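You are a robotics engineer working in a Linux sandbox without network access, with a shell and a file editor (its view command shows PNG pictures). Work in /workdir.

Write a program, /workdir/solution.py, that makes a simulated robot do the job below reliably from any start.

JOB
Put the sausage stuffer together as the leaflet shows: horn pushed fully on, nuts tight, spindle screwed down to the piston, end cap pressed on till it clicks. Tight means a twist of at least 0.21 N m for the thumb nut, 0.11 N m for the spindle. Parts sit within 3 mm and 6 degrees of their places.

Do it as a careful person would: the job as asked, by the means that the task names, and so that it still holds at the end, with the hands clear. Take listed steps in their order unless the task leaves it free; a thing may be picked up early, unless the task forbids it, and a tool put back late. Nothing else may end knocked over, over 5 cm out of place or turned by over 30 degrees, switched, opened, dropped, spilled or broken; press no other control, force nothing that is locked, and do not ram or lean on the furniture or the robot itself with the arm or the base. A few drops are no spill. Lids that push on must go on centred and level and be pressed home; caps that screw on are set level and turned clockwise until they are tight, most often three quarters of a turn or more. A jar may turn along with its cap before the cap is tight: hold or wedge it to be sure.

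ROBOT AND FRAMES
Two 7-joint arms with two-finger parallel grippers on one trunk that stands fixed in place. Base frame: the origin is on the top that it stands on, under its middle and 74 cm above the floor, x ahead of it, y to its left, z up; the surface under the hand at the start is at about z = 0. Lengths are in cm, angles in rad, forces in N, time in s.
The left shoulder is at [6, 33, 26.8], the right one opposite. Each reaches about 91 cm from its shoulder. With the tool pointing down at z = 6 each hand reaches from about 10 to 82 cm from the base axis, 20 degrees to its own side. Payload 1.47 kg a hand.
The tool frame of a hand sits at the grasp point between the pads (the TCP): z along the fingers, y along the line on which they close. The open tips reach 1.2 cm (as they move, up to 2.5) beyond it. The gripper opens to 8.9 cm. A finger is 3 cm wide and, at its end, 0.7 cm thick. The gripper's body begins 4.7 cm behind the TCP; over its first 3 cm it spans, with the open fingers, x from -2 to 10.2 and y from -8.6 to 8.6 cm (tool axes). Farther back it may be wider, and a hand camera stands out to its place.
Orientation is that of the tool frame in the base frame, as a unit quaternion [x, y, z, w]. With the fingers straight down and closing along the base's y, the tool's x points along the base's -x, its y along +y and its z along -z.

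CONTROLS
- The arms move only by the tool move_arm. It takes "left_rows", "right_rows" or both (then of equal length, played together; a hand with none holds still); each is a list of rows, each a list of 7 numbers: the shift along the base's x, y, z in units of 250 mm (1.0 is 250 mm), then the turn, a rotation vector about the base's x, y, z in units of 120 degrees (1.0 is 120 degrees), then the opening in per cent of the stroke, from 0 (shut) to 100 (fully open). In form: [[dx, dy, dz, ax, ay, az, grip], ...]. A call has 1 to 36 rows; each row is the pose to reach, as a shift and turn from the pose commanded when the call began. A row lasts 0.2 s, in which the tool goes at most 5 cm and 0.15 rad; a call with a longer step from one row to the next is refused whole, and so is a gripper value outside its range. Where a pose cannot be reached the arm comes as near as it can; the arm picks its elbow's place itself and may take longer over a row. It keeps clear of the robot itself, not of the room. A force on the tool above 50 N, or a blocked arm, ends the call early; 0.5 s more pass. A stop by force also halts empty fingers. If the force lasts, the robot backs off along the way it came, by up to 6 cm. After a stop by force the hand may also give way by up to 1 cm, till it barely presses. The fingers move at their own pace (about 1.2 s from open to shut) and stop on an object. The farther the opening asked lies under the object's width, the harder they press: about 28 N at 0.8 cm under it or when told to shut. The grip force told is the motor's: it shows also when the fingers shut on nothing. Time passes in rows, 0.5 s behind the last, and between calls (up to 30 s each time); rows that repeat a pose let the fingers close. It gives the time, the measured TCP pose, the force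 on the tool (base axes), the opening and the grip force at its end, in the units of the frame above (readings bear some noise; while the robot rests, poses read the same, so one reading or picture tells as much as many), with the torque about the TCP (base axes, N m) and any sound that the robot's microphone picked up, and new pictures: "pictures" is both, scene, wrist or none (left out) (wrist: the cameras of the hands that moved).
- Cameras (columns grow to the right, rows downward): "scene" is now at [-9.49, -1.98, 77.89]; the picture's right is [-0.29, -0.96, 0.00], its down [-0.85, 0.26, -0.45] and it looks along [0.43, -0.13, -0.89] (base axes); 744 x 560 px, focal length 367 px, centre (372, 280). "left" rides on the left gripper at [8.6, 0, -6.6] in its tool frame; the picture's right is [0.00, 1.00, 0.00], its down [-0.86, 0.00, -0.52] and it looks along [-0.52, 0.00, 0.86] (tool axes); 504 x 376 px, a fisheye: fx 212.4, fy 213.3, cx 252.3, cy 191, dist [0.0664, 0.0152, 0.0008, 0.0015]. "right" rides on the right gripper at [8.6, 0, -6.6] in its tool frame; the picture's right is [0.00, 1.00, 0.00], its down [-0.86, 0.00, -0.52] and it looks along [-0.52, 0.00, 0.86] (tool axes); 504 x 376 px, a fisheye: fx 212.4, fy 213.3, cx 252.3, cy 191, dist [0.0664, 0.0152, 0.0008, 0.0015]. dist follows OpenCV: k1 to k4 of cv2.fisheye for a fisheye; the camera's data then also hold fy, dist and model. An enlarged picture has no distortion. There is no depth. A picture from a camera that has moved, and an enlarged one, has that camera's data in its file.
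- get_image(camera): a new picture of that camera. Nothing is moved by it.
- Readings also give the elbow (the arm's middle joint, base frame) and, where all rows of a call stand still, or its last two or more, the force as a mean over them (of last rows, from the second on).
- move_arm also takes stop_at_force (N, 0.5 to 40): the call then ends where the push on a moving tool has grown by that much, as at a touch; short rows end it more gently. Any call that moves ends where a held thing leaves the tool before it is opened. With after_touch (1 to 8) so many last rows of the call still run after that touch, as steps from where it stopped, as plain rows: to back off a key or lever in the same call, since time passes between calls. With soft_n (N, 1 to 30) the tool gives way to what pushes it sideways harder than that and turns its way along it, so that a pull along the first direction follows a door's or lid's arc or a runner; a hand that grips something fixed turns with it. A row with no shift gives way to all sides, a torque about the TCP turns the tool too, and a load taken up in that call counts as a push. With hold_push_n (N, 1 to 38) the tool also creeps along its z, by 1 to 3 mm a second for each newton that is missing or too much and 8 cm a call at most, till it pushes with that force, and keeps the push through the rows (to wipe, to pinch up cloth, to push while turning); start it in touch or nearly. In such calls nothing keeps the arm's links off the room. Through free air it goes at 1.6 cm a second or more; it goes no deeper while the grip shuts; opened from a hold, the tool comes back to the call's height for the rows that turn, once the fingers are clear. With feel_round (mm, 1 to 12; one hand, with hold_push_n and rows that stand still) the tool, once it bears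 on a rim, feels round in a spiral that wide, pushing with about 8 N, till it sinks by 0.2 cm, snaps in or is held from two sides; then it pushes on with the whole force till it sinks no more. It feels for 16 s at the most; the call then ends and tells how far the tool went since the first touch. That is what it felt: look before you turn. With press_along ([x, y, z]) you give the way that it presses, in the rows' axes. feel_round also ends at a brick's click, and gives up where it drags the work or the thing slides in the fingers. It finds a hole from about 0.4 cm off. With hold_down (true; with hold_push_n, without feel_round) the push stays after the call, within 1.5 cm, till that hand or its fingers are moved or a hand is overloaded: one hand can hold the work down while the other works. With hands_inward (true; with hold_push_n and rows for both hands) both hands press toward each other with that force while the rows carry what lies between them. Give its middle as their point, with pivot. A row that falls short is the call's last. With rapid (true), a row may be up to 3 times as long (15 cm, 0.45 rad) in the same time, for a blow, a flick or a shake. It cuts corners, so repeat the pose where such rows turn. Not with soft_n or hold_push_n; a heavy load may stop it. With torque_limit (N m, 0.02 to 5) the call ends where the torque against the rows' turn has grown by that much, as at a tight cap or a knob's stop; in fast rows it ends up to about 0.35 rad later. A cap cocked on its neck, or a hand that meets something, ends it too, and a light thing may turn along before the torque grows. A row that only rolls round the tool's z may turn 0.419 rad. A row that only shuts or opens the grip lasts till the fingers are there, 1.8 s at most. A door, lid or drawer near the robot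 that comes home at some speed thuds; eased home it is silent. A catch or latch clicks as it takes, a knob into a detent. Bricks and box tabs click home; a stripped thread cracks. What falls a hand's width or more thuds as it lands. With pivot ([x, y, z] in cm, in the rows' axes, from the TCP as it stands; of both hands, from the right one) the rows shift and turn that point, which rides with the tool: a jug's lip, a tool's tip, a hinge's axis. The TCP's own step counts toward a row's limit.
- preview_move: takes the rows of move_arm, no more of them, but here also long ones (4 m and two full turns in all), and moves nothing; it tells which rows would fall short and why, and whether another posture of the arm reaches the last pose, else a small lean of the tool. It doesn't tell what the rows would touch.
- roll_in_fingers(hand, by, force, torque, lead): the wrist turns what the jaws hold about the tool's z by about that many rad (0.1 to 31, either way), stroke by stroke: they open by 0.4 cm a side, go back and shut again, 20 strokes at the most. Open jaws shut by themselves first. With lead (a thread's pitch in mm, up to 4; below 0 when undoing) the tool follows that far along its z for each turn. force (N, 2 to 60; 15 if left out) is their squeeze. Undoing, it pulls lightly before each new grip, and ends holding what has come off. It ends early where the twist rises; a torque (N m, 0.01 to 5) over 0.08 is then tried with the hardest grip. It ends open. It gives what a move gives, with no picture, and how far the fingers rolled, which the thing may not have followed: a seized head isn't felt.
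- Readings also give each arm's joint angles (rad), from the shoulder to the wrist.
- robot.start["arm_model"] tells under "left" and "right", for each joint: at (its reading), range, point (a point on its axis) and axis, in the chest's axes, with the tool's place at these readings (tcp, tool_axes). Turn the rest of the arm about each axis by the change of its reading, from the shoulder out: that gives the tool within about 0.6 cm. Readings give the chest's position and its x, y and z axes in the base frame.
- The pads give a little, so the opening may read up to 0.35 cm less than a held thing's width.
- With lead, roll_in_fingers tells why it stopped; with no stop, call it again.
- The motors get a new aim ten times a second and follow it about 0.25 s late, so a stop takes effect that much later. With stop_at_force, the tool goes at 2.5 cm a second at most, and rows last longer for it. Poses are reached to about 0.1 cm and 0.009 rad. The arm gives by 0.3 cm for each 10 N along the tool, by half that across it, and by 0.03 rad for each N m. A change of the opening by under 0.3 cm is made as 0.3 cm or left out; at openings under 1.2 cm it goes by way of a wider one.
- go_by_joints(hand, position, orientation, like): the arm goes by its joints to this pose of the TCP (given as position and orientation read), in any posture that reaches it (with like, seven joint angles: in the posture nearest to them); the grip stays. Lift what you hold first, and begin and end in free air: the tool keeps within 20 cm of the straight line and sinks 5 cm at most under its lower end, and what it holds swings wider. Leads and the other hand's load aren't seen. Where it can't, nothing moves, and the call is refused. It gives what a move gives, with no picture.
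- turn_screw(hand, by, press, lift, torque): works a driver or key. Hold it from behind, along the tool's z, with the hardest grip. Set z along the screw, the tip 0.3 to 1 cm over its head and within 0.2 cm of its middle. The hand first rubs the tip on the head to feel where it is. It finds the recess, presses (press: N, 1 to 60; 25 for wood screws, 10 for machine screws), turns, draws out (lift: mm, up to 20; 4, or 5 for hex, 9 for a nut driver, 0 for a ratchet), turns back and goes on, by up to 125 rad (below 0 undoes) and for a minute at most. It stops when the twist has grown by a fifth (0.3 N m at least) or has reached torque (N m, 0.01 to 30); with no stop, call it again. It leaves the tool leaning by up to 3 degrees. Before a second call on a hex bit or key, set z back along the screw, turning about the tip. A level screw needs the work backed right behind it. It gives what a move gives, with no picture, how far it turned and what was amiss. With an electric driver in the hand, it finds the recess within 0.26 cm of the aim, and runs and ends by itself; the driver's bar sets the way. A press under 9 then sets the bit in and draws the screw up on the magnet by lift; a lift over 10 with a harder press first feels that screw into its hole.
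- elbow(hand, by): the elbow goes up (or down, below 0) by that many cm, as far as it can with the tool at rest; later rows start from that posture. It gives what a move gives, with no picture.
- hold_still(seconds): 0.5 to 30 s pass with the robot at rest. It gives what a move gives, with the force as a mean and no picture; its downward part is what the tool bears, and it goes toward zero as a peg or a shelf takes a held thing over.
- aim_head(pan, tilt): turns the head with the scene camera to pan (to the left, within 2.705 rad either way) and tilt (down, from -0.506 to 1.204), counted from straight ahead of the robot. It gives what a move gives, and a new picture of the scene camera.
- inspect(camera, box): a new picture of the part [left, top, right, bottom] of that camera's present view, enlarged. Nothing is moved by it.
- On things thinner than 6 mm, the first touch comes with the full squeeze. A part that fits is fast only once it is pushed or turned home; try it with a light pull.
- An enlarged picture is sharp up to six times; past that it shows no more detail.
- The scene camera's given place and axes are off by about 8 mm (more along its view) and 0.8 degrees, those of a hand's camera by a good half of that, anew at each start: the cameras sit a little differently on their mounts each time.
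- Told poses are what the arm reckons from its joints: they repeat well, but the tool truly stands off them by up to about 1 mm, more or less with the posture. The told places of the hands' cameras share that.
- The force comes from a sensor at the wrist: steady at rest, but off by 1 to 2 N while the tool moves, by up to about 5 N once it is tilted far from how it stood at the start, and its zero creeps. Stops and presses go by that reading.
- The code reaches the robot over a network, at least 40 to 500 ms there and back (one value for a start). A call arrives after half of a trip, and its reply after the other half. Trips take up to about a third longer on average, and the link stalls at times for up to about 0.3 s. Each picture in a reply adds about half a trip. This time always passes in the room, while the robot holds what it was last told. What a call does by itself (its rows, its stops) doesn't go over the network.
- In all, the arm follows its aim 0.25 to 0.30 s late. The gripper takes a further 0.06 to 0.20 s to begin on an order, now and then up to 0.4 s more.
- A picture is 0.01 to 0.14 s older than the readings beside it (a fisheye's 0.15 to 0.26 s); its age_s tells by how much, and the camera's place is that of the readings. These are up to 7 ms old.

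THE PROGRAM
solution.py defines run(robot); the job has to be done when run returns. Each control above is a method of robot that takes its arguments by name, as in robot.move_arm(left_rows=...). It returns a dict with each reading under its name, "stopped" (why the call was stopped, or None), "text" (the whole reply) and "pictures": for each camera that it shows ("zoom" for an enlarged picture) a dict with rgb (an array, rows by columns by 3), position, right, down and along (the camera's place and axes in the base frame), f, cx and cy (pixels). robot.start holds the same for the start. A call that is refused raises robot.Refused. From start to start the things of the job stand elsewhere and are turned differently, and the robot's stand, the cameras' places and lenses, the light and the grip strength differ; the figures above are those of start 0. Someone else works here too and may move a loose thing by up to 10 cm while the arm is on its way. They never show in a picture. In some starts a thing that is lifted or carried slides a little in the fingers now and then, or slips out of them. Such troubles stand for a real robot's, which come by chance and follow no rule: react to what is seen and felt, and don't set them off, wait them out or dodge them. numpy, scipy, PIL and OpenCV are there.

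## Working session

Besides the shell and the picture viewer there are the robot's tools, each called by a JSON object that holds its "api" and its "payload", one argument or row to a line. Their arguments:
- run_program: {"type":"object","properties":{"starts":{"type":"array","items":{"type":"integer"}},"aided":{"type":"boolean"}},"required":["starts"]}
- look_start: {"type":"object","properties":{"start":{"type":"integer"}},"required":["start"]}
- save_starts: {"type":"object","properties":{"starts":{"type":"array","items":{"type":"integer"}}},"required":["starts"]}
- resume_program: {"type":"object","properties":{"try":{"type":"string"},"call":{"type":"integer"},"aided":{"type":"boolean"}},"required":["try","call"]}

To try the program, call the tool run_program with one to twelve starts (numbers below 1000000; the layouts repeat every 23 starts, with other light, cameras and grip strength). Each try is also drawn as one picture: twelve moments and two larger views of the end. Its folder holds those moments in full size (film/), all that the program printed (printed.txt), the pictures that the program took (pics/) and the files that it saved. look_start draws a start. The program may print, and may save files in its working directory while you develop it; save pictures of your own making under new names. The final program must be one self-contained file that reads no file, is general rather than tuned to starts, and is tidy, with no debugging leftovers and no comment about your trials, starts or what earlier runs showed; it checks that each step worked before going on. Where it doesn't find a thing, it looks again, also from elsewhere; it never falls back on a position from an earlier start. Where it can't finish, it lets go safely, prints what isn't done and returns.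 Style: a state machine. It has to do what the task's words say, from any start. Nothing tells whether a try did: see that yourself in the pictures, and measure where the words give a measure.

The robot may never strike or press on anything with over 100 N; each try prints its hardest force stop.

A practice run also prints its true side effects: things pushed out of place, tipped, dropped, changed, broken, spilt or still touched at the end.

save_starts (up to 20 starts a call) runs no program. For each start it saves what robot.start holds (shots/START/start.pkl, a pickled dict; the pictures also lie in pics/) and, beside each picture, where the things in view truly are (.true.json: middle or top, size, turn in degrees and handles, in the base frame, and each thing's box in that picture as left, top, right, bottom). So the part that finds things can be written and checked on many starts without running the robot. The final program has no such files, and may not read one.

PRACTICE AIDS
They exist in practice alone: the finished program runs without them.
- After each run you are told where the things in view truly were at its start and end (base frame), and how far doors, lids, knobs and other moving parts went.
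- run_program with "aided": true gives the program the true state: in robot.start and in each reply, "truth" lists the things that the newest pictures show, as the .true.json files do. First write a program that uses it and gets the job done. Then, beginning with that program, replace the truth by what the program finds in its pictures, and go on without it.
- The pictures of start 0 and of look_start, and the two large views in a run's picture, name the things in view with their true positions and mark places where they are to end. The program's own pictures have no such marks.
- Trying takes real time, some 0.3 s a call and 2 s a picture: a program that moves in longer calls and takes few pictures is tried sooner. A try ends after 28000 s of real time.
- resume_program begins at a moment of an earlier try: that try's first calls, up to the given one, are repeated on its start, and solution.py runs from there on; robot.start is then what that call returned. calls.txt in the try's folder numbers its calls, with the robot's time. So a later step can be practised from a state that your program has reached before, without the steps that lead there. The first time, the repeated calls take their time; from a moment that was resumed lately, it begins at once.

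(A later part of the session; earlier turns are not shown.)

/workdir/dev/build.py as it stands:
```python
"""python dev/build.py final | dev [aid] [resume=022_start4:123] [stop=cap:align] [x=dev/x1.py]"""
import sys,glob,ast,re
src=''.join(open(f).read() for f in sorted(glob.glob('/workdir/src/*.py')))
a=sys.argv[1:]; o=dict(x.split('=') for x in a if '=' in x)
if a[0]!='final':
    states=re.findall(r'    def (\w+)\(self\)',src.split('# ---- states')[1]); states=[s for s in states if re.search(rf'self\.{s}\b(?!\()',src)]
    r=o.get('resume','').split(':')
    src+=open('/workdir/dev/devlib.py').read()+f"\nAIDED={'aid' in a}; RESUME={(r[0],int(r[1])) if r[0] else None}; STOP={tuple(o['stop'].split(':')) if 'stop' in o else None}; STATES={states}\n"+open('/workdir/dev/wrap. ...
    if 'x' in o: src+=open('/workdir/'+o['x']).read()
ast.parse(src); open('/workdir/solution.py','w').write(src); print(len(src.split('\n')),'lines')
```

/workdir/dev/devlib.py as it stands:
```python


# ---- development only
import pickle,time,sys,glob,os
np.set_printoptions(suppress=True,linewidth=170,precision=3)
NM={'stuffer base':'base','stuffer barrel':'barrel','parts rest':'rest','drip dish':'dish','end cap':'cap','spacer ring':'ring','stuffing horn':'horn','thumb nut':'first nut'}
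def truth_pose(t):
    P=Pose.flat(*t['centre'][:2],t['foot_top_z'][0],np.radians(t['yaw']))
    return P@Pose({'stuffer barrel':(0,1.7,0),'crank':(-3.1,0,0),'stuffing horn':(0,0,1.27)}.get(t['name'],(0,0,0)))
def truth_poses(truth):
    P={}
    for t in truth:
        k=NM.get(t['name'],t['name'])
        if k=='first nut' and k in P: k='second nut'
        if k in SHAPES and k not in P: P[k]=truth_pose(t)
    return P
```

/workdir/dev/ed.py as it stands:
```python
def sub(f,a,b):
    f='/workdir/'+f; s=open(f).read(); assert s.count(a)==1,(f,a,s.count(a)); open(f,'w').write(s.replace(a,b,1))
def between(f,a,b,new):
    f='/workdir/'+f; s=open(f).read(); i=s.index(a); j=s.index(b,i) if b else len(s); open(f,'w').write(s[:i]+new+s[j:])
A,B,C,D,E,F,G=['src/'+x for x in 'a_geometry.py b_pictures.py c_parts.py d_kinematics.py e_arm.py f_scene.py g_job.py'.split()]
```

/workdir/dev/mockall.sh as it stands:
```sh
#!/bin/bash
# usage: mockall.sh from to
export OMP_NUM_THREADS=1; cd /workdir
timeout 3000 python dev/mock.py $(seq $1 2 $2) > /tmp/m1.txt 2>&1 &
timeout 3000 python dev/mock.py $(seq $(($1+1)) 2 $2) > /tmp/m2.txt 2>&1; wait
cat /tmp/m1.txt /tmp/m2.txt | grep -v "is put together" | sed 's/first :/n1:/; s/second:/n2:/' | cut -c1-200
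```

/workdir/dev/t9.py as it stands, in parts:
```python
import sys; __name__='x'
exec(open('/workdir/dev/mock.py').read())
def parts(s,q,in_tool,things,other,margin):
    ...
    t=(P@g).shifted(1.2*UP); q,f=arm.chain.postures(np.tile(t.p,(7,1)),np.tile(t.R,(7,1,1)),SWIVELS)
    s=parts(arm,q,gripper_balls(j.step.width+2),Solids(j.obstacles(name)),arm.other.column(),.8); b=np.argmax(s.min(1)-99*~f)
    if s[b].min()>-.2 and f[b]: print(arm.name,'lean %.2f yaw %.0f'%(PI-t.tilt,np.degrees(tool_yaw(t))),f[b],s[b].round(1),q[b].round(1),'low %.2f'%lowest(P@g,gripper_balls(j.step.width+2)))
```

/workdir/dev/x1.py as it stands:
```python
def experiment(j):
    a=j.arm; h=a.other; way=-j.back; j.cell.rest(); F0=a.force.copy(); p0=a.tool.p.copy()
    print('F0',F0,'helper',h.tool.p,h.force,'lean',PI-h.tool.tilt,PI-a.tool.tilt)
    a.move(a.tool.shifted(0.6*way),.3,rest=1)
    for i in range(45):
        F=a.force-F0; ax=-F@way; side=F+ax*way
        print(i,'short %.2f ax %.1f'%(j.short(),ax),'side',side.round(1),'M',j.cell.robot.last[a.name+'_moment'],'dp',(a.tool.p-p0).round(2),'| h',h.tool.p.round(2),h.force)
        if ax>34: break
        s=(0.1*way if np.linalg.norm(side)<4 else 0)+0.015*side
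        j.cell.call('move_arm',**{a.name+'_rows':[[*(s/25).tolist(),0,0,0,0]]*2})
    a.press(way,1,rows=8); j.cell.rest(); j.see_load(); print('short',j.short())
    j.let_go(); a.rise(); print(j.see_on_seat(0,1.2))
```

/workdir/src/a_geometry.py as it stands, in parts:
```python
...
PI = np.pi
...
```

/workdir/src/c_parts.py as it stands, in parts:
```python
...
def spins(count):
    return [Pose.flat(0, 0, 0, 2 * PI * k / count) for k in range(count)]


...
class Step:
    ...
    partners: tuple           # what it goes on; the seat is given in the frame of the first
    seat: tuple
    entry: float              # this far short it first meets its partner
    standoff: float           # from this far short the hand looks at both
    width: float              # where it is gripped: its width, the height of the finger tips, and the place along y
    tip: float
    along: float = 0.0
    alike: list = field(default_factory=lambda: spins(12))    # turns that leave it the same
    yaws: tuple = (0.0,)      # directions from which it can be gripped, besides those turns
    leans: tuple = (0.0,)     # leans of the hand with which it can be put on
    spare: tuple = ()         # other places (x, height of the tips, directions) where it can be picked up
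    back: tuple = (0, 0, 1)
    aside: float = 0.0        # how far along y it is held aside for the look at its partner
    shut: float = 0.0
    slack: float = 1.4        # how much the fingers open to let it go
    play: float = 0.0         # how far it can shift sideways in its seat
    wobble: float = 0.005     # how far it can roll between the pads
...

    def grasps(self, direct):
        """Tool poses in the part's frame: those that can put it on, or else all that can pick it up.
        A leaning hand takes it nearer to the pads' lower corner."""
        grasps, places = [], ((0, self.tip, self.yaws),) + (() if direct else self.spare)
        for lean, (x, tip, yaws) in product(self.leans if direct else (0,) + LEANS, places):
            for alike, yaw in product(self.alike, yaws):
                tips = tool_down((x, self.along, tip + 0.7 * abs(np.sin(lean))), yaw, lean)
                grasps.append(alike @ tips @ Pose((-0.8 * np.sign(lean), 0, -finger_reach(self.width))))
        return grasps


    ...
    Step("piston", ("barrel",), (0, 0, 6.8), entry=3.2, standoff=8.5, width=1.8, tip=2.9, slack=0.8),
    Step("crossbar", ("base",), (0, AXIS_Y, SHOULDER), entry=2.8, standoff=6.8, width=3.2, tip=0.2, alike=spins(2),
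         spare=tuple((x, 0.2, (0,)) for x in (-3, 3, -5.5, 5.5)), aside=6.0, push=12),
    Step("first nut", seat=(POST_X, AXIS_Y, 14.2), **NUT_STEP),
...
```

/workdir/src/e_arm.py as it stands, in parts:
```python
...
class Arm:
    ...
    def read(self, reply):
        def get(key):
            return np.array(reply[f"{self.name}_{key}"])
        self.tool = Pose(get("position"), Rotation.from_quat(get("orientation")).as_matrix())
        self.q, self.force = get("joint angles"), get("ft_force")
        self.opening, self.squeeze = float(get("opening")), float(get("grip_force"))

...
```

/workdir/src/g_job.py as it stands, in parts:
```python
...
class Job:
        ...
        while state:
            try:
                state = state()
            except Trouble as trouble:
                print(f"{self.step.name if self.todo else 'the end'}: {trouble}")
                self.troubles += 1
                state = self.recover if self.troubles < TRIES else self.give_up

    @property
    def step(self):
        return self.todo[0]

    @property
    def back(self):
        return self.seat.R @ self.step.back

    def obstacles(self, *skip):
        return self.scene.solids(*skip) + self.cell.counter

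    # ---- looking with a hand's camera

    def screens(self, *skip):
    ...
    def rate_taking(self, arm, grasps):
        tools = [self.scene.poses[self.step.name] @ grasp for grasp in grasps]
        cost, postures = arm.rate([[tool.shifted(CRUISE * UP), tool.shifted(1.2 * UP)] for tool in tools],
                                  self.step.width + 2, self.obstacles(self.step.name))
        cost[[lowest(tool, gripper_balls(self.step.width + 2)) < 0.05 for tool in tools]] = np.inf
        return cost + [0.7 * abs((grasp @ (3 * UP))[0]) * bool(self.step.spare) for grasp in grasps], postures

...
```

```bash
cd /workdir && cat > /tmp/e.py <<'EOF'
exec(open('/workdir/dev/ed.py').read())
sub(C,"    yaws: tuple = (0.0,)      # directions","    yaws: tuple = (0, PI / 12)    # directions")
sub(C,"alike=spins(2),\n         spare","alike=spins(2),\n         yaws=(0,), spare")
sub(C,'''    def grasps(self, direct):''','''    @property
    def gape(self):
        """The opening with which the hand goes over it."""
        return self.width + 1.4

    def grasps(self, direct):''')
s=open('/workdir/'+G).read(); s=s.replace('self.step.width + 2','self.step.gape').replace('step.width + 2','step.gape'); open('/workdir/'+G,'w').write(s)
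EOF
python /tmp/e.py; sed -i 's/j.step.width+2/j.step.gape/g' dev/t9.py; grep -n gape src/g_job.py; dev/mockall.sh 0 22 | grep -v "^==" | cut -c1-170
```

```text
178:                                  self.step.gape, self.obstacles(self.step.name))
179:        cost[[lowest(tool, gripper_balls(self.step.gape)) < 0.05 for tool in tools]] = np.inf
289:        self.arm.set_grip(step.gape)
   0 dish:r barrel:r horn:r/0.49(c4) piston:r/0.50 piston:r crossb:r n1:l n2:l spindl:l ring:l crank:r cap:r legs 75 cpu 15
   2 dish:r barrel:r horn:l/0.40(c4) horn:l/0.09 piston:l/0.35 piston:l crossb:l n1:l n2:r spindl:r ring:l crank:l/0.35 crank:l cap:l/0.65(c9) cap:l legs 91 cpu 15
   4 dish:r barrel:r horn:l/0.49(c5) piston:l crossb:r n1:l n2:l spindl:l ring:l crank:l cap:l/0.65 cap:l legs 77 cpu 14
   6 dish:r barrel:r horn:r/0.49(c5) piston:r crossb:l n1:r n2:r spindl:r ring:l(c3) crank:r cap:l legs 79 cpu 11
   8 dish:l [put c5] barrel:l horn:l/0.49(c4) horn:l/0.09 [put c5] piston:l crossb:l n1:l n2:l spindl:r ring:l crank:l cap:l legs 90 cpu 16
   10 dish:l barrel:l horn:l/0.50(c4) horn:l/0.09 [put c7] piston:l crossb:l n1:l n2:r spindl:r ring:l crank:l cap:l legs 83 cpu 15
   12 dish:r/0.35 dish:r barrel:r horn:r/0.49(c5) piston:l/0.20 piston:l crossb:r n1:r n2:r spindl:r ring:r crank:r cap:r legs 74 cpu 16
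   14 dish:r barrel:r/0.35 barrel:r horn:r/0.49(c5) piston:r crossb:l n1:r n2:r spindl:r ring:r crank:l cap:l legs 80 cpu 15
   16 dish:l barrel:l horn:l/0.65 horn:l/0.09 [put c9] piston:r(c9) crossb:r n1:r n2:l spindl:l ring:l crank:l cap:r legs 79 cpu 17
   18 dish:r barrel:r horn:r/0.65 horn:l/0.29 piston:l crossb:r n1:r n2:r spindl:r ring:r crank:r cap:l/0.65(c7) cap:r legs 91 cpu 17
   20 dish:r/0.65 dish:l barrel:l horn:r/0.65 horn:r/0.09 piston:l crossb:l n1:l n2:l/0.35 second:l spindl:l ring:l crank:l/0.35 crank:l cap:l legs 100 cpu 18
   22 dish:l barrel:l horn:l/0.40(c4) horn:r/0.09 piston:l crossb:l n1:l/0.65(c5) first :l n2:l spindl:l ring:r/0.35 ring:r crank:r(c4) crank:l cap:r legs 107 cpu 22
   1 dish:r barrel:r horn:r/0.49(c5) piston:l/0.35 piston:l crossb:r n1:l(c9) n2:r spindl:r ring:l/0.65(c4) ring:l crank:l cap:l legs 89 cpu 16
   3 dish:r dish:l barrel:r horn:r/0.49(c5) piston:r/0.35 piston:r crossb:r/0.35 crossb:r n1:r n2:r spindl:r ring:r crank:r cap:r legs 95 cpu 14
   5 dish:r barrel:l horn:l/0.40(c4) piston:l/0.20 piston:l crossb:l n1:l/0.50 first :l n2:l/0.65 second:l spindl:r ring:l crank:l cap:l/0.35 cap:r legs 113 cpu 22
   7 dish:r/0.20 dish:r barrel:l horn:l/0.40(c4) piston:l crossb:l n1:l n2:l spindl:l ring:l crank:l cap:r legs 78 cpu 16
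   9 dish:r barrel:r horn:r/0.49(c5) piston:r crossb:l n1:r n2:r spindl:r ring:r crank:r cap:r legs 67 cpu 12
   11 dish:r barrel:l horn:r/0.49(c4) piston:r crossb:r n1:r(c8) n2:r spindl:r ring:r crank:r cap:r legs 72 cpu 13
   13 dish:r/0.20 dish:r barrel:r/0.50 barrel:r horn:r/0.49(c5) piston:r crossb:l n1:r(c5) n2:r spindl:r ring:r crank:r cap:r legs 84 cpu 14
   15 dish:r/0.50(c4) dish:r barrel:r horn:r/0.40 piston:l crossb:r n1:l n2:r spindl:r ring:r crank:r cap:r legs 76 cpu 12
   17 dish:r barrel:l(c6) horn:r/0.49(c4) piston:r/0.50 piston:l crossb:l n1:l n2:l spindl:l ring:l crank:l/0.20(c4) crank:l cap:r legs 88 cpu 15
   19 dish:r barrel:r horn:l/0.49(c5) [put c4] piston:l crossb:l n1:l n2:l spindl:l ring:l crank:r/0.35(c4) crank:l cap:l legs 82 cpu 16
   21 dish:r barrel:r horn:r/0.49(c5) piston:l crossb:r(c7) n1:r n2:l spindl:l ring:l crank:l cap:l legs 74 cpu 13
```

```bash
cd /workdir && python dev/build.py dev aid
```

```text
1707 lines
```

{"api": "run_program", "payload": {
  "starts": [112,113,114,115,116,117,118,119,120,121,122,123],
  "aided": true
}}

```text
start 112: the program ran to its end; ended at 226 s after 184 calls; force stops 0; side effects: none; picture: runs/033_start112/film.png
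truly, at the start (base frame, cm): stuffer base middle [28.6, 3.0, 7.9], turned -93.0 degrees; drip dish middle [12.1, -44.9, 1.1], turned -9.0 degrees; stuffer barrel middle [31.8, -31.3, 5.0], turned 94.0 degrees; stuffing horn middle [20.7, 23.2, 2.7], turned -74.0 degrees; piston middle [19.7, -11.0, 2.1], turned -87.0 degrees; crossbar middle [41.0, -16.9, 0.6], turned -71.0 degrees; spacer ring middle [44.4, -3.8, 0.4], turned -10.0 degrees; crank middle [42.4, 8.0, 2.2], turned 88.0 degrees; thumb nut middle [33.3, -10.5, 0.7], turned 60.0 degrees; thumb nut middle [7.6, -21.7, 0.7], turned -134.0 degrees; spindle middle [22.4, 16.9, 6.6], turned -74.0 degrees; end cap middle [41.5, 36.0, 0.9], turned 26.0 degrees; leaflet middle [60.6, 2.1, 13.3], turned -90.0 degrees; parts rest middle [21.4, 20.3, 1.6], turned -74.0 degrees
truly, at the end (base frame, cm): stuffer base middle [28.6, 3.0, 7.9], turned -93.0 degrees; drip dish middle [12.1, -44.9, 1.1], turned -9.0 degrees; stuffer barrel middle [31.8, -31.3, 5.0], turned 94.0 degrees; stuffing horn middle [20.7, 23.2, 2.7], turned -74.0 degrees; piston middle [19.7, -11.0, 2.1], turned -87.0 degrees; crossbar middle [41.0, -16.9, 0.6], turned -71.0 degrees; spacer ring middle [44.4, -3.8, 0.4], turned -10.0 degrees; crank middle [42.4, 8.0, 2.2], turned 88.0 degrees; thumb nut middle [33.3, -10.5, 0.7], turned 60.0 degrees; thumb nut middle [7.6, -21.7, 0.7], turned -134.0 degrees; spindle middle [22.4, 16.9, 6.6], turned -74.0 degrees; end cap middle [41.5, 36.0, 0.9], turned 26.0 degrees
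dish: the right camera's views of the base don't agree
dish: the right camera's views of the base don't agree
dish: the right camera's views of the base don't agree
dish: the right camera's views of the base don't agree
dish: the right camera's views of the base don't agree
dish: the right camera's views of the base don't agree
Not done: dish, barrel, horn, piston, crossbar, first nut, second nut, spindle, ring, crank, cap
calls 184 t 225.5 real 239

start 113: the program ran to its end; ended at 457 s after 300 calls; force stops 0; side effects: none; picture: runs/033_start113/film.png
truly, at the start (base frame, cm): stuffer base middle [30.2, -6.3, 7.9], turned -89.0 degrees; drip dish middle [49.4, -40.1, 1.1], turned 6.0 degrees; stuffer barrel middle [15.3, -5.1, 5.0], turned -175.0 degrees; stuffing horn middle [26.5, 17.3, 2.7], turned -81.0 degrees; piston middle [41.8, -22.9, 2.1], turned -53.0 degrees; crossbar middle [27.5, -39.0, 0.6], turned 11.0 degrees; spacer ring middle [42.0, 14.4, 0.4], turned 173.0 degrees; crank middle [33.6, 26.5, 2.2], turned -175.0 degrees; thumb nut middle [33.2, -50.7, 0.7], turned -44.0 degrees; thumb nut middle [17.7, -23.0, 0.7], turned -173.0 degrees; spindle middle [27.4, 10.9, 6.6], turned -81.0 degrees; end cap middle [40.2, 6.2, 0.9], turned 131.0 degrees; leaflet middle [58.7, -7.5, 13.3], turned -89.0 degrees; parts rest middle [26.8, 14.4, 1.6], turned -81.0 degrees
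truly, at the end (base frame, cm): stuffer base middle [30.2, -6.3, 7.9], turned -89.0 degrees; drip dish middle [24.0, -6.4, 2.1], turned 94.0 degrees; stuffer barrel middle [46.9, -5.7, 3.4], turned -157.0 degrees; stuffing horn middle [33.0, -27.1, 1.2], turned -131.0 degrees; piston middle [41.8, -22.9, 2.1], turned -53.0 degrees; crossbar middle [27.5, -39.0, 0.6], turned 11.0 degrees; spacer ring middle [42.0, 14.4, 0.4], turned 173.0 degrees; crank middle [33.6, 26.5, 2.2], turned -175.0 degrees; thumb nut middle [33.2, -50.7, 0.7], turned -44.0 degrees; thumb nut middle [17.7, -23.0, 0.7], turned -173.0 degrees; spindle middle [27.2, 10.9, 6.6], turned -84.0 degrees; end cap middle [40.2, 6.2, 0.9], turned 131.0 degrees
horn: the right hand is 0.6 cm off its aim: None
horn: the other hand doesn't bear on the barrel's rim
horn: the other hand doesn't bear on the barrel's rim
horn: the other hand doesn't bear on the barrel's rim
horn: the other hand doesn't bear on the barrel's rim
horn: the other hand doesn't bear on the barrel's rim
Not done: horn, piston, crossbar, first nut, second nut, spindle, ring, crank, cap
calls 300 t 456.5 real 602

start 114: the program ran to its end; ended at 1447 s after 585 calls; force stops 0; side effects: none; picture: runs/033_start114/film.png
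truly, at the start (base frame, cm): stuffer base middle [33.9, 11.6, 7.9], turned 2.0 degrees; drip dish middle [9.9, -13.6, 1.1], turned 5.0 degrees; stuffer barrel middle [14.3, -2.6, 5.0], turned -147.0 degrees; stuffing horn middle [32.4, 37.9, 2.7], turned -66.0 degrees; piston middle [40.6, -20.5, 2.1], turned 8.0 degrees; crossbar middle [32.1, -7.8, 0.6], turned 53.0 degrees; spacer ring middle [17.7, 34.2, 0.4], turned 119.0 degrees; crank middle [45.8, 19.8, 2.2], turned 90.0 degrees; thumb nut middle [13.0, -26.6, 0.7], turned 131.0 degrees; thumb nut middle [21.3, -23.8, 0.7], turned -93.0 degrees; spindle middle [34.9, 31.9, 6.6], turned -66.0 degrees; end cap middle [12.1, 16.8, 0.9], turned -130.0 degrees; leaflet middle [59.3, 11.8, 13.3], turned -91.0 degrees; parts rest middle [33.5, 35.1, 1.6], turned -66.0 degrees
truly, at the end (base frame, cm): stuffer base middle [33.9, 11.7, 7.9], turned 2.0 degrees; drip dish middle [34.1, 5.3, 2.1], turned 63.0 degrees; stuffer barrel middle [33.8, 14.4, 6.0], turned 3.0 degrees; stuffing horn middle [34.1, 8.0, 5.2], turned 4.0 degrees; piston middle [33.8, 16.2, 9.9], turned 62.0 degrees; crossbar middle [33.7, 16.1, 13.6], turned 2.0 degrees; spacer ring middle [33.8, 16.1, 21.3], turned 126.0 degrees; crank middle [36.9, 16.5, 23.8], turned 7.0 degrees; thumb nut middle [39.5, 16.4, 14.9], turned 134.0 degrees; thumb nut middle [27.9, 15.9, 14.9], turned -75.0 degrees; spindle middle [33.7, 16.1, 18.0], turned -115.0 degrees; end cap middle [33.8, 16.1, 23.6], turned -173.0 degrees
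The stuffer is put together.
calls 585 t 1446.9 real 2069

start 115: the program ran to its end; ended at 308 s after 236 calls; force stops 0; side effects: none; picture: runs/033_start115/film.png
truly, at the start (base frame, cm): stuffer base middle [31.3, -6.5, 7.9], turned -90.0 degrees; drip dish middle [13.7, -7.2, 1.1], turned 109.0 degrees; stuffer barrel middle [36.6, -21.2, 5.0], turned 72.0 degrees; stuffing horn middle [31.2, 13.9, 2.7], turned -96.0 degrees; piston middle [11.6, -46.2, 2.1], turned -88.0 degrees; crossbar middle [30.4, -43.6, 0.6], turned 25.0 degrees; spacer ring middle [41.1, 11.5, 0.4], turned -155.0 degrees; crank middle [24.1, 21.5, 2.2], turned 1.0 degrees; thumb nut middle [25.6, -28.1, 0.7], turned -2.0 degrees; thumb nut middle [46.5, -11.8, 0.7], turned 144.0 degrees; spindle middle [30.5, 7.4, 6.6], turned -96.0 degrees; end cap middle [39.7, 21.6, 0.9], turned 91.0 degrees; leaflet middle [60.6, -7.9, 13.3], turned -90.0 degrees; parts rest middle [30.8, 10.9, 1.6], turned -96.0 degrees
truly, at the end (base frame, cm): stuffer base middle [31.3, -6.5, 7.9], turned -90.0 degrees; drip dish middle [25.1, -6.5, 2.1], turned 87.0 degrees; stuffer barrel middle [34.1, -6.4, 6.0], turned -90.0 degrees; stuffing horn middle [24.4, -5.3, 4.2], turned -93.0 degrees; piston middle [11.6, -46.2, 2.1], turned -88.0 degrees; crossbar middle [30.4, -43.6, 0.6], turned 25.0 degrees; spacer ring middle [41.1, 11.5, 0.4], turned -155.0 degrees; crank middle [24.1, 21.5, 2.2], turned 1.0 degrees; thumb nut middle [25.6, -28.1, 0.7], turned -2.0 degrees; thumb nut middle [46.5, -11.8, 0.7], turned 144.0 degrees; spindle middle [30.4, 7.3, 6.6], turned -98.0 degrees; end cap middle [39.7, 21.6, 0.9], turned 91.0 degrees
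horn: the right hand is 0.0 cm off its aim: stopped in row 3 (right hand): the held thing left the tool; the commanded pose is now the measured one
horn: it isn't where it was
horn: it isn't where it was
horn: it isn't where it was
horn: it isn't where it was
horn: it isn't where it was
Not done: horn, piston, crossbar, first nut, second nut, spindle, ring, crank, cap
calls 236 t 308.3 real 368

start 116: the program ran to its end; ended at 1301 s after 646 calls; force stops 0; side effects: none; picture: runs/033_start116/film.png
truly, at the start (base frame, cm): stuffer base middle [28.9, -17.4, 7.9], turned -93.0 degrees; drip dish middle [30.7, -53.0, 1.1], turned -72.0 degrees; stuffer barrel middle [32.2, -37.3, 5.0], turned 84.0 degrees; stuffing horn middle [37.6, 3.6, 2.7], turned -60.0 degrees; piston middle [18.4, -38.1, 2.1], turned -67.0 degrees; crossbar middle [43.3, -40.6, 0.6], turned -96.0 degrees; spacer ring middle [8.0, -4.4, 0.4], turned 166.0 degrees; crank middle [32.3, 17.2, 2.2], turned -36.0 degrees; thumb nut middle [13.1, -23.2, 0.7], turned -130.0 degrees; thumb nut middle [38.3, -52.8, 0.7], turned 148.0 degrees; spindle middle [40.8, -2.0, 6.6], turned -60.0 degrees; end cap middle [46.7, 16.1, 0.9], turned 89.0 degrees; parts rest middle [39.0, 1.0, 1.6], turned -60.0 degrees; leaflet middle [61.2, -19.6, 13.3], turned -92.0 degrees
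truly, at the end (base frame, cm): stuffer base middle [28.9, -17.4, 7.9], turned -93.0 degrees; drip dish middle [22.7, -17.1, 2.1], turned -128.0 degrees; stuffer barrel middle [31.7, -17.5, 6.0], turned -92.0 degrees; stuffing horn middle [25.2, -17.2, 5.2], turned -94.0 degrees; piston middle [33.5, -17.6, 9.9], turned -95.0 degrees; crossbar middle [33.5, -17.5, 13.6], turned -93.0 degrees; spacer ring middle [33.5, -17.5, 21.3], turned 146.0 degrees; crank middle [33.3, -20.7, 23.8], turned -93.0 degrees; thumb nut middle [33.1, -23.4, 14.9], turned 159.0 degrees; thumb nut middle [33.7, -11.8, 14.9], turned -169.0 degrees; spindle middle [33.5, -17.5, 18.0], turned -93.0 degrees; end cap middle [33.5, -17.5, 23.6], turned 55.0 degrees
first nut: the hand doesn't get down to it: None
ring: it isn't where it was
ring: the hand doesn't get down to it: None
ring: the hand doesn't get down to it: None
The stuffer is put together.
calls 646 t 1300.6 real 1861

start 117: the program ran to its end; ended at 286 s after 201 calls; force stops 0; side effects: none; picture: runs/033_start117/film.png
truly, at the start (base frame, cm): stuffer base middle [38.4, 13.3, 7.9], turned -93.0 degrees; drip dish middle [21.0, 13.6, 1.1], turned 40.0 degrees; stuffer barrel middle [28.8, -1.9, 5.0], turned -57.0 degrees; stuffing horn middle [27.5, 33.5, 2.7], turned -90.0 degrees; piston middle [10.7, -22.6, 2.1], turned -131.0 degrees; crossbar middle [44.9, -16.6, 0.6], turned 80.0 degrees; spacer ring middle [45.5, 40.6, 0.4], turned 10.0 degrees; crank middle [20.6, 47.0, 2.2], turned -58.0 degrees; thumb nut middle [17.7, -14.9, 0.7], turned -65.0 degrees; thumb nut middle [36.9, -34.7, 0.7], turned 163.0 degrees; spindle middle [27.4, 27.0, 6.6], turned -90.0 degrees;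 end cap middle [13.5, 27.8, 0.9], turned -163.0 degrees; leaflet middle [60.5, 13.3, 13.3], turned -88.0 degrees; parts rest middle [27.4, 30.5, 1.6], turned -90.0 degrees
truly, at the end (base frame, cm): stuffer base middle [38.4, 13.3, 7.9], turned -93.0 degrees; drip dish middle [16.9, 21.8, 1.1], turned 40.0 degrees; stuffer barrel middle [28.8, -1.9, 5.0], turned -57.0 degrees; stuffing horn middle [27.5, 33.5, 2.7], turned -90.0 degrees; piston middle [10.7, -22.6, 2.1], turned -131.0 degrees; crossbar middle [44.9, -16.6, 0.6], turned 80.0 degrees; spacer ring middle [45.5, 40.6, 0.4], turned 10.0 degrees; crank middle [20.6, 47.0, 2.2], turned -58.0 degrees; thumb nut middle [17.7, -14.9, 0.7], turned -65.0 degrees; thumb nut middle [36.9, -34.7, 0.7], turned 163.0 degrees; spindle middle [27.4, 27.0, 6.6], turned -90.0 degrees; end cap middle [13.5, 27.8, 0.9], turned -163.0 degrees
dish: the right camera's views of the base don't agree
dish: the right camera's views of the base don't agree
dish: the right camera's views of the base don't agree
dish: the right camera's views of the base don't agree
dish: the right camera's views of the base don't agree
dish: it isn't where it was
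Not done: dish, barrel, horn, piston, crossbar, first nut, second nut, spindle, ring, crank, cap
calls 201 t 285.9 real 287

start 118: the program ran to its end; ended at 1396 s after 629 calls; force stops 0; side effects: none; picture: runs/033_start118/film.png
truly, at the start (base frame, cm): stuffer base middle [22.2, -17.6, 7.9], turned 4.0 degrees; drip dish middle [31.5, -52.4, 1.1], turned 111.0 degrees; stuffer barrel middle [30.9, -35.2, 5.0], turned 51.0 degrees; stuffing horn middle [29.6, 5.1, 2.7], turned -97.0 degrees; crossbar middle [55.2, -35.2, 0.6], turned -176.0 degrees; spacer ring middle [34.5, -15.0, 0.4], turned -55.0 degrees; crank middle [32.2, 15.7, 2.2], turned -109.0 degrees; thumb nut middle [54.6, -42.5, 0.7], turned -161.0 degrees; thumb nut middle [41.2, -33.0, 0.7], turned -138.0 degrees; spindle middle [28.7, -1.3, 6.6], turned -97.0 degrees; end cap middle [19.1, -2.7, 0.9], turned 113.0 degrees; leaflet middle [58.5, -8.5, 13.3], turned -88.0 degrees; parts rest middle [29.2, 2.2, 1.6], turned -97.0 degrees
truly, at the end (base frame, cm): stuffer base middle [22.1, -17.5, 7.9], turned 3.0 degrees; drip dish middle [22.4, -23.7, 2.1], turned 144.0 degrees; stuffer barrel middle [22.0, -14.7, 6.0], turned 3.0 degrees; stuffing horn middle [22.4, -21.1, 5.2], turned 4.0 degrees; piston middle [21.9, -12.9, 9.9], turned -176.0 degrees; crossbar middle [21.9, -13.0, 13.6], turned 3.0 degrees; spacer ring middle [21.9, -13.0, 21.3], turned -60.0 degrees; crank middle [25.1, -13.0, 23.8], turned 0.0 degrees; thumb nut middle [27.6, -12.7, 14.9], turned -134.0 degrees; thumb nut middle [16.0, -13.3, 14.9], turned -105.0 degrees; spindle middle [21.9, -13.0, 18.0], turned -120.0 degrees; end cap middle [21.9, -13.0, 23.6], turned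 119.0 degrees
dish: it isn't where it was
horn: it doesn't show in the fingers
horn: it doesn't sit on its seat
The stuffer is put together.
calls 629 t 1396.0 real 2048

start 119: the program ran to its end; ended at 1391 s after 539 calls; force stops 0; side effects: none; picture: runs/033_start119/film.png
truly, at the start (base frame, cm): stuffer base middle [29.3, 4.2, 7.9], turned -93.0 degrees; drip dish middle [39.4, -23.7, 1.1], turned 152.0 degrees; stuffer barrel middle [27.7, -15.0, 5.0], turned -8.0 degrees; stuffing horn middle [34.4, 27.5, 2.7], turned -79.0 degrees; piston middle [17.9, -11.7, 2.1], turned -125.0 degrees; crossbar middle [36.3, -41.8, 0.6], turned -88.0 degrees; spacer ring middle [44.4, 37.6, 0.4], turned 20.0 degrees; crank middle [49.8, 28.9, 2.2], turned -176.0 degrees; thumb nut middle [20.6, -27.4, 0.7], turned 122.0 degrees; thumb nut middle [41.6, -9.2, 0.7], turned 101.0 degrees; spindle middle [35.6, 21.1, 6.6], turned -79.0 degrees; end cap middle [15.8, 29.2, 0.9], turned 4.0 degrees; supper caddy middle [23.2, 78.9, 5.6], turned -90.0 degrees; leaflet middle [57.7, -7.5, 13.3], turned -94.0 degrees; parts rest middle [34.9, 24.5, 1.6], turned -79.0 degrees
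truly, at the end (base frame, cm): stuffer base middle [29.4, 4.2, 7.9], turned -93.0 degrees; drip dish middle [23.0, 4.5, 2.1], turned -152.0 degrees; stuffer barrel middle [32.2, 4.1, 6.0], turned -92.0 degrees; stuffing horn middle [25.7, 4.4, 5.2], turned -92.0 degrees; piston middle [33.9, 4.0, 9.9], turned -122.0 degrees; crossbar middle [33.9, 4.0, 13.6], turned -93.0 degrees; spacer ring middle [33.8, 4.0, 21.3], turned -33.0 degrees; crank middle [33.7, 0.9, 23.8], turned -93.0 degrees; thumb nut middle [33.6, -1.8, 14.9], turned 130.0 degrees; thumb nut middle [34.1, 9.8, 14.9], turned 102.0 degrees; spindle middle [33.9, 4.0, 18.0], turned -93.0 degrees; end cap middle [33.9, 4.0, 23.6], turned -36.0 degrees
horn: the hand doesn't get down to it: None
piston: the left arm left its route: None
piston: the left arm left its route: None
The stuffer is put together.
calls 539 t 1391.0 real 1871

start 120: the program ran to its end; ended at 1564 s after 633 calls; force stops 0; side effects: none; picture: runs/033_start120/film.png
truly, at the start (base frame, cm): stuffer base middle [20.7, 14.0, 7.9], turned -88.0 degrees; drip dish middle [18.5, -1.1, 1.1], turned 37.0 degrees; stuffer barrel middle [21.9, -13.3, 5.0], turned 123.0 degrees; stuffing horn middle [24.9, 37.7, 2.7], turned -70.0 degrees; piston middle [3.9, -16.5, 2.1], turned -29.0 degrees; crossbar middle [32.1, -13.4, 0.6], turned -89.0 degrees; spacer ring middle [36.0, 44.1, 0.4], turned 67.0 degrees; crank middle [35.4, 4.2, 2.2], turned -109.0 degrees; thumb nut middle [14.0, -25.7, 0.7], turned -31.0 degrees; thumb nut middle [9.8, -1.5, 0.7], turned -42.0 degrees; spindle middle [27.0, 31.5, 6.6], turned -70.0 degrees; end cap middle [13.6, 48.7, 0.9], turned -13.0 degrees; leaflet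 middle [50.1, 9.7, 13.3], turned -88.0 degrees; parts rest middle [25.8, 34.8, 1.6], turned -70.0 degrees
truly, at the end (base frame, cm): stuffer base middle [20.7, 14.1, 7.9], turned -88.0 degrees; drip dish middle [14.4, 13.9, 2.1], turned 64.0 degrees; stuffer barrel middle [23.5, 14.2, 6.0], turned -89.0 degrees; stuffing horn middle [17.1, 14.0, 5.2], turned -88.0 degrees; piston middle [25.3, 14.2, 9.9], turned 62.0 degrees; crossbar middle [25.3, 14.2, 13.6], turned -88.0 degrees; spacer ring middle [25.4, 14.2, 21.3], turned 5.0 degrees; crank middle [25.5, 11.0, 23.8], turned -86.0 degrees; thumb nut middle [25.4, 8.4, 14.9], turned -15.0 degrees; thumb nut middle [25.1, 20.0, 14.9], turned -18.0 degrees; spindle middle [25.3, 14.2, 18.0], turned -87.0 degrees; end cap middle [25.3, 14.2, 23.6], turned -116.0 degrees
dish: the right camera's views of the base don't agree
piston: the left arm left its route: stopped (left hand): the held thing left the tool; the commanded pose is now the measured one
The stuffer is put together.
calls 633 t 1564.2 real 2195

start 121: the program ran to its end; ended at 1110 s after 489 calls; force stops 0; side effects: none; picture: runs/033_start121/film.png
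truly, at the start (base frame, cm): stuffer base middle [30.8, 4.5, 7.9], turned -92.0 degrees; drip dish middle [16.0, -9.2, 1.1], turned -37.0 degrees; stuffer barrel middle [37.5, -14.8, 5.0], turned 86.0 degrees; stuffing horn middle [33.5, 24.1, 2.7], turned -95.0 degrees; piston middle [35.2, -39.2, 2.1], turned 60.0 degrees; crossbar middle [21.4, -28.8, 0.6], turned 159.0 degrees; spacer ring middle [29.3, 34.8, 0.4], turned -2.0 degrees; crank middle [16.1, 22.1, 2.2], turned 66.0 degrees; thumb nut middle [48.5, -28.7, 0.7], turned 11.0 degrees; thumb nut middle [35.7, -24.7, 0.7], turned -94.0 degrees; spindle middle [32.8, 17.6, 6.6], turned -95.0 degrees; end cap middle [44.3, 27.6, 0.9], turned 145.0 degrees; leaflet middle [57.4, 1.5, 13.3], turned -98.0 degrees; parts rest middle [33.1, 21.1, 1.6], turned -95.0 degrees
truly, at the end (base frame, cm): stuffer base middle [30.8, 4.5, 7.9], turned -92.0 degrees; drip dish middle [24.5, 4.8, 2.1], turned -33.0 degrees; stuffer barrel middle [33.6, 4.3, 6.0], turned -92.0 degrees; stuffing horn middle [27.2, 4.6, 5.2], turned -92.0 degrees; piston middle [35.3, 4.3, 9.9], turned 117.0 degrees; crossbar middle [35.3, 4.2, 13.6], turned -93.0 degrees; spacer ring middle [35.4, 4.2, 21.3], turned -34.0 degrees; crank middle [35.1, 1.0, 23.8], turned -94.0 degrees; thumb nut middle [35.0, -1.5, 14.9], turned 38.0 degrees; thumb nut middle [35.5, 10.1, 14.9], turned -79.0 degrees; spindle middle [35.3, 4.2, 18.0], turned -94.0 degrees; end cap middle [35.3, 4.2, 23.6], turned 116.0 degrees
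The stuffer is put together.
calls 489 t 1109.6 real 1623

start 122: the program ran to its end; ended at 1149 s after 540 calls; force stops 0; side effects: none; picture: runs/033_start122/film.png
truly, at the start (base frame, cm): stuffer base middle [29.4, 12.2, 7.9], turned -83.0 degrees; drip dish middle [26.6, -35.7, 1.1], turned 73.0 degrees; stuffer barrel middle [17.1, -14.7, 5.0], turned 110.0 degrees; stuffing horn middle [25.8, 32.7, 2.7], turned -79.0 degrees; piston middle [32.4, -14.8, 2.1], turned -29.0 degrees; crossbar middle [40.7, -6.9, 0.6], turned -86.0 degrees; spacer ring middle [46.3, 8.9, 0.4], turned 109.0 degrees; crank middle [36.7, 45.4, 2.2], turned 26.0 degrees; thumb nut middle [32.2, -22.2, 0.7], turned 127.0 degrees; thumb nut middle [16.1, -1.3, 0.7], turned 110.0 degrees; spindle middle [27.0, 26.3, 6.6], turned -79.0 degrees; end cap middle [13.7, 12.9, 0.9], turned 97.0 degrees; leaflet middle [60.1, 8.4, 13.3], turned -90.0 degrees; parts rest middle [26.3, 29.7, 1.6], turned -79.0 degrees
truly, at the end (base frame, cm): stuffer base middle [29.4, 12.2, 7.9], turned -83.0 degrees; drip dish middle [23.1, 11.5, 2.1], turned 95.0 degrees; stuffer barrel middle [32.2, 12.5, 6.0], turned -83.0 degrees; stuffing horn middle [25.8, 11.8, 5.2], turned -84.0 degrees; piston middle [34.0, 12.6, 9.9], turned 11.0 degrees; crossbar middle [34.0, 12.8, 13.6], turned -83.0 degrees; spacer ring middle [34.0, 12.8, 21.3], turned 128.0 degrees; crank middle [34.3, 9.5, 23.6], turned -83.0 degrees; thumb nut middle [34.6, 7.0, 14.9], turned 145.0 degrees; thumb nut middle [33.2, 18.5, 14.9], turned 141.0 degrees; spindle middle [34.0, 12.8, 18.0], turned -83.0 degrees; end cap middle [13.7, 12.9, 0.9], turned 97.0 degrees
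barrel: go_by_joints was refused: it found no way there; nothing moved
crank: it doesn't sit on its seat
crank: it isn't on the spindle
crank: it isn't where it was
crank: it isn't where it was
crank: it isn't where it was
crank: it isn't where it was
Not done: crank, cap
calls 540 t 1148.8 real 1659

start 123: the program ran to its end; ended at 1294 s after 629 calls; force stops 0; side effects: none; picture: runs/033_start123/film.png
truly, at the start (base frame, cm): stuffer base middle [16.1, 10.3, 7.9], turned -92.0 degrees; drip dish middle [17.6, -14.4, 1.1], turned 107.0 degrees; stuffer barrel middle [31.6, -1.1, 5.0], turned 175.0 degrees; stuffing horn middle [22.2, 31.1, 2.7], turned -86.0 degrees; piston middle [29.7, -13.5, 2.1], turned 76.0 degrees; crossbar middle [44.5, -4.7, 0.6], turned -70.0 degrees; spacer ring middle [31.5, 51.6, 0.4], turned -51.0 degrees; crank middle [27.6, 39.1, 2.2], turned -160.0 degrees; thumb nut middle [38.7, -24.8, 0.7], turned 106.0 degrees; thumb nut middle [44.9, -18.1, 0.7], turned -18.0 degrees; spindle middle [22.6, 24.6, 6.6], turned -86.0 degrees; end cap middle [42.3, 22.0, 0.9], turned 25.0 degrees; leaflet middle [61.2, 5.9, 13.3], turned -88.0 degrees; parts rest middle [22.3, 28.1, 1.6], turned -86.0 degrees
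truly, at the end (base frame, cm): stuffer base middle [16.1, 10.3, 7.9], turned -92.0 degrees; drip dish middle [9.8, 10.5, 2.1], turned -121.0 degrees; stuffer barrel middle [18.9, 10.2, 6.0], turned -94.0 degrees; stuffing horn middle [12.4, 10.6, 5.2], turned -93.0 degrees; piston middle [20.5, 10.2, 9.9], turned 120.0 degrees; crossbar middle [20.7, 10.2, 13.6], turned -92.0 degrees; spacer ring middle [20.7, 10.2, 21.3], turned -149.0 degrees; crank middle [20.7, 7.1, 23.8], turned -90.0 degrees; thumb nut middle [20.4, 4.4, 14.9], turned 160.0 degrees; thumb nut middle [20.8, 16.0, 14.9], turned 12.0 degrees; spindle middle [20.7, 10.2, 18.0], turned -90.0 degrees; end cap middle [20.7, 10.2, 23.6], turned -28.0 degrees
piston: it isn't where it was
piston: it sticks 0.2 cm short
piston: it sticks 0.2 cm short
piston: it sticks 0.2 cm short
piston: it sticks 0.2 cm short
crank: it sticks 1.7 cm short
The stuffer is put together.
calls 629 t 1293.7 real 1939
```

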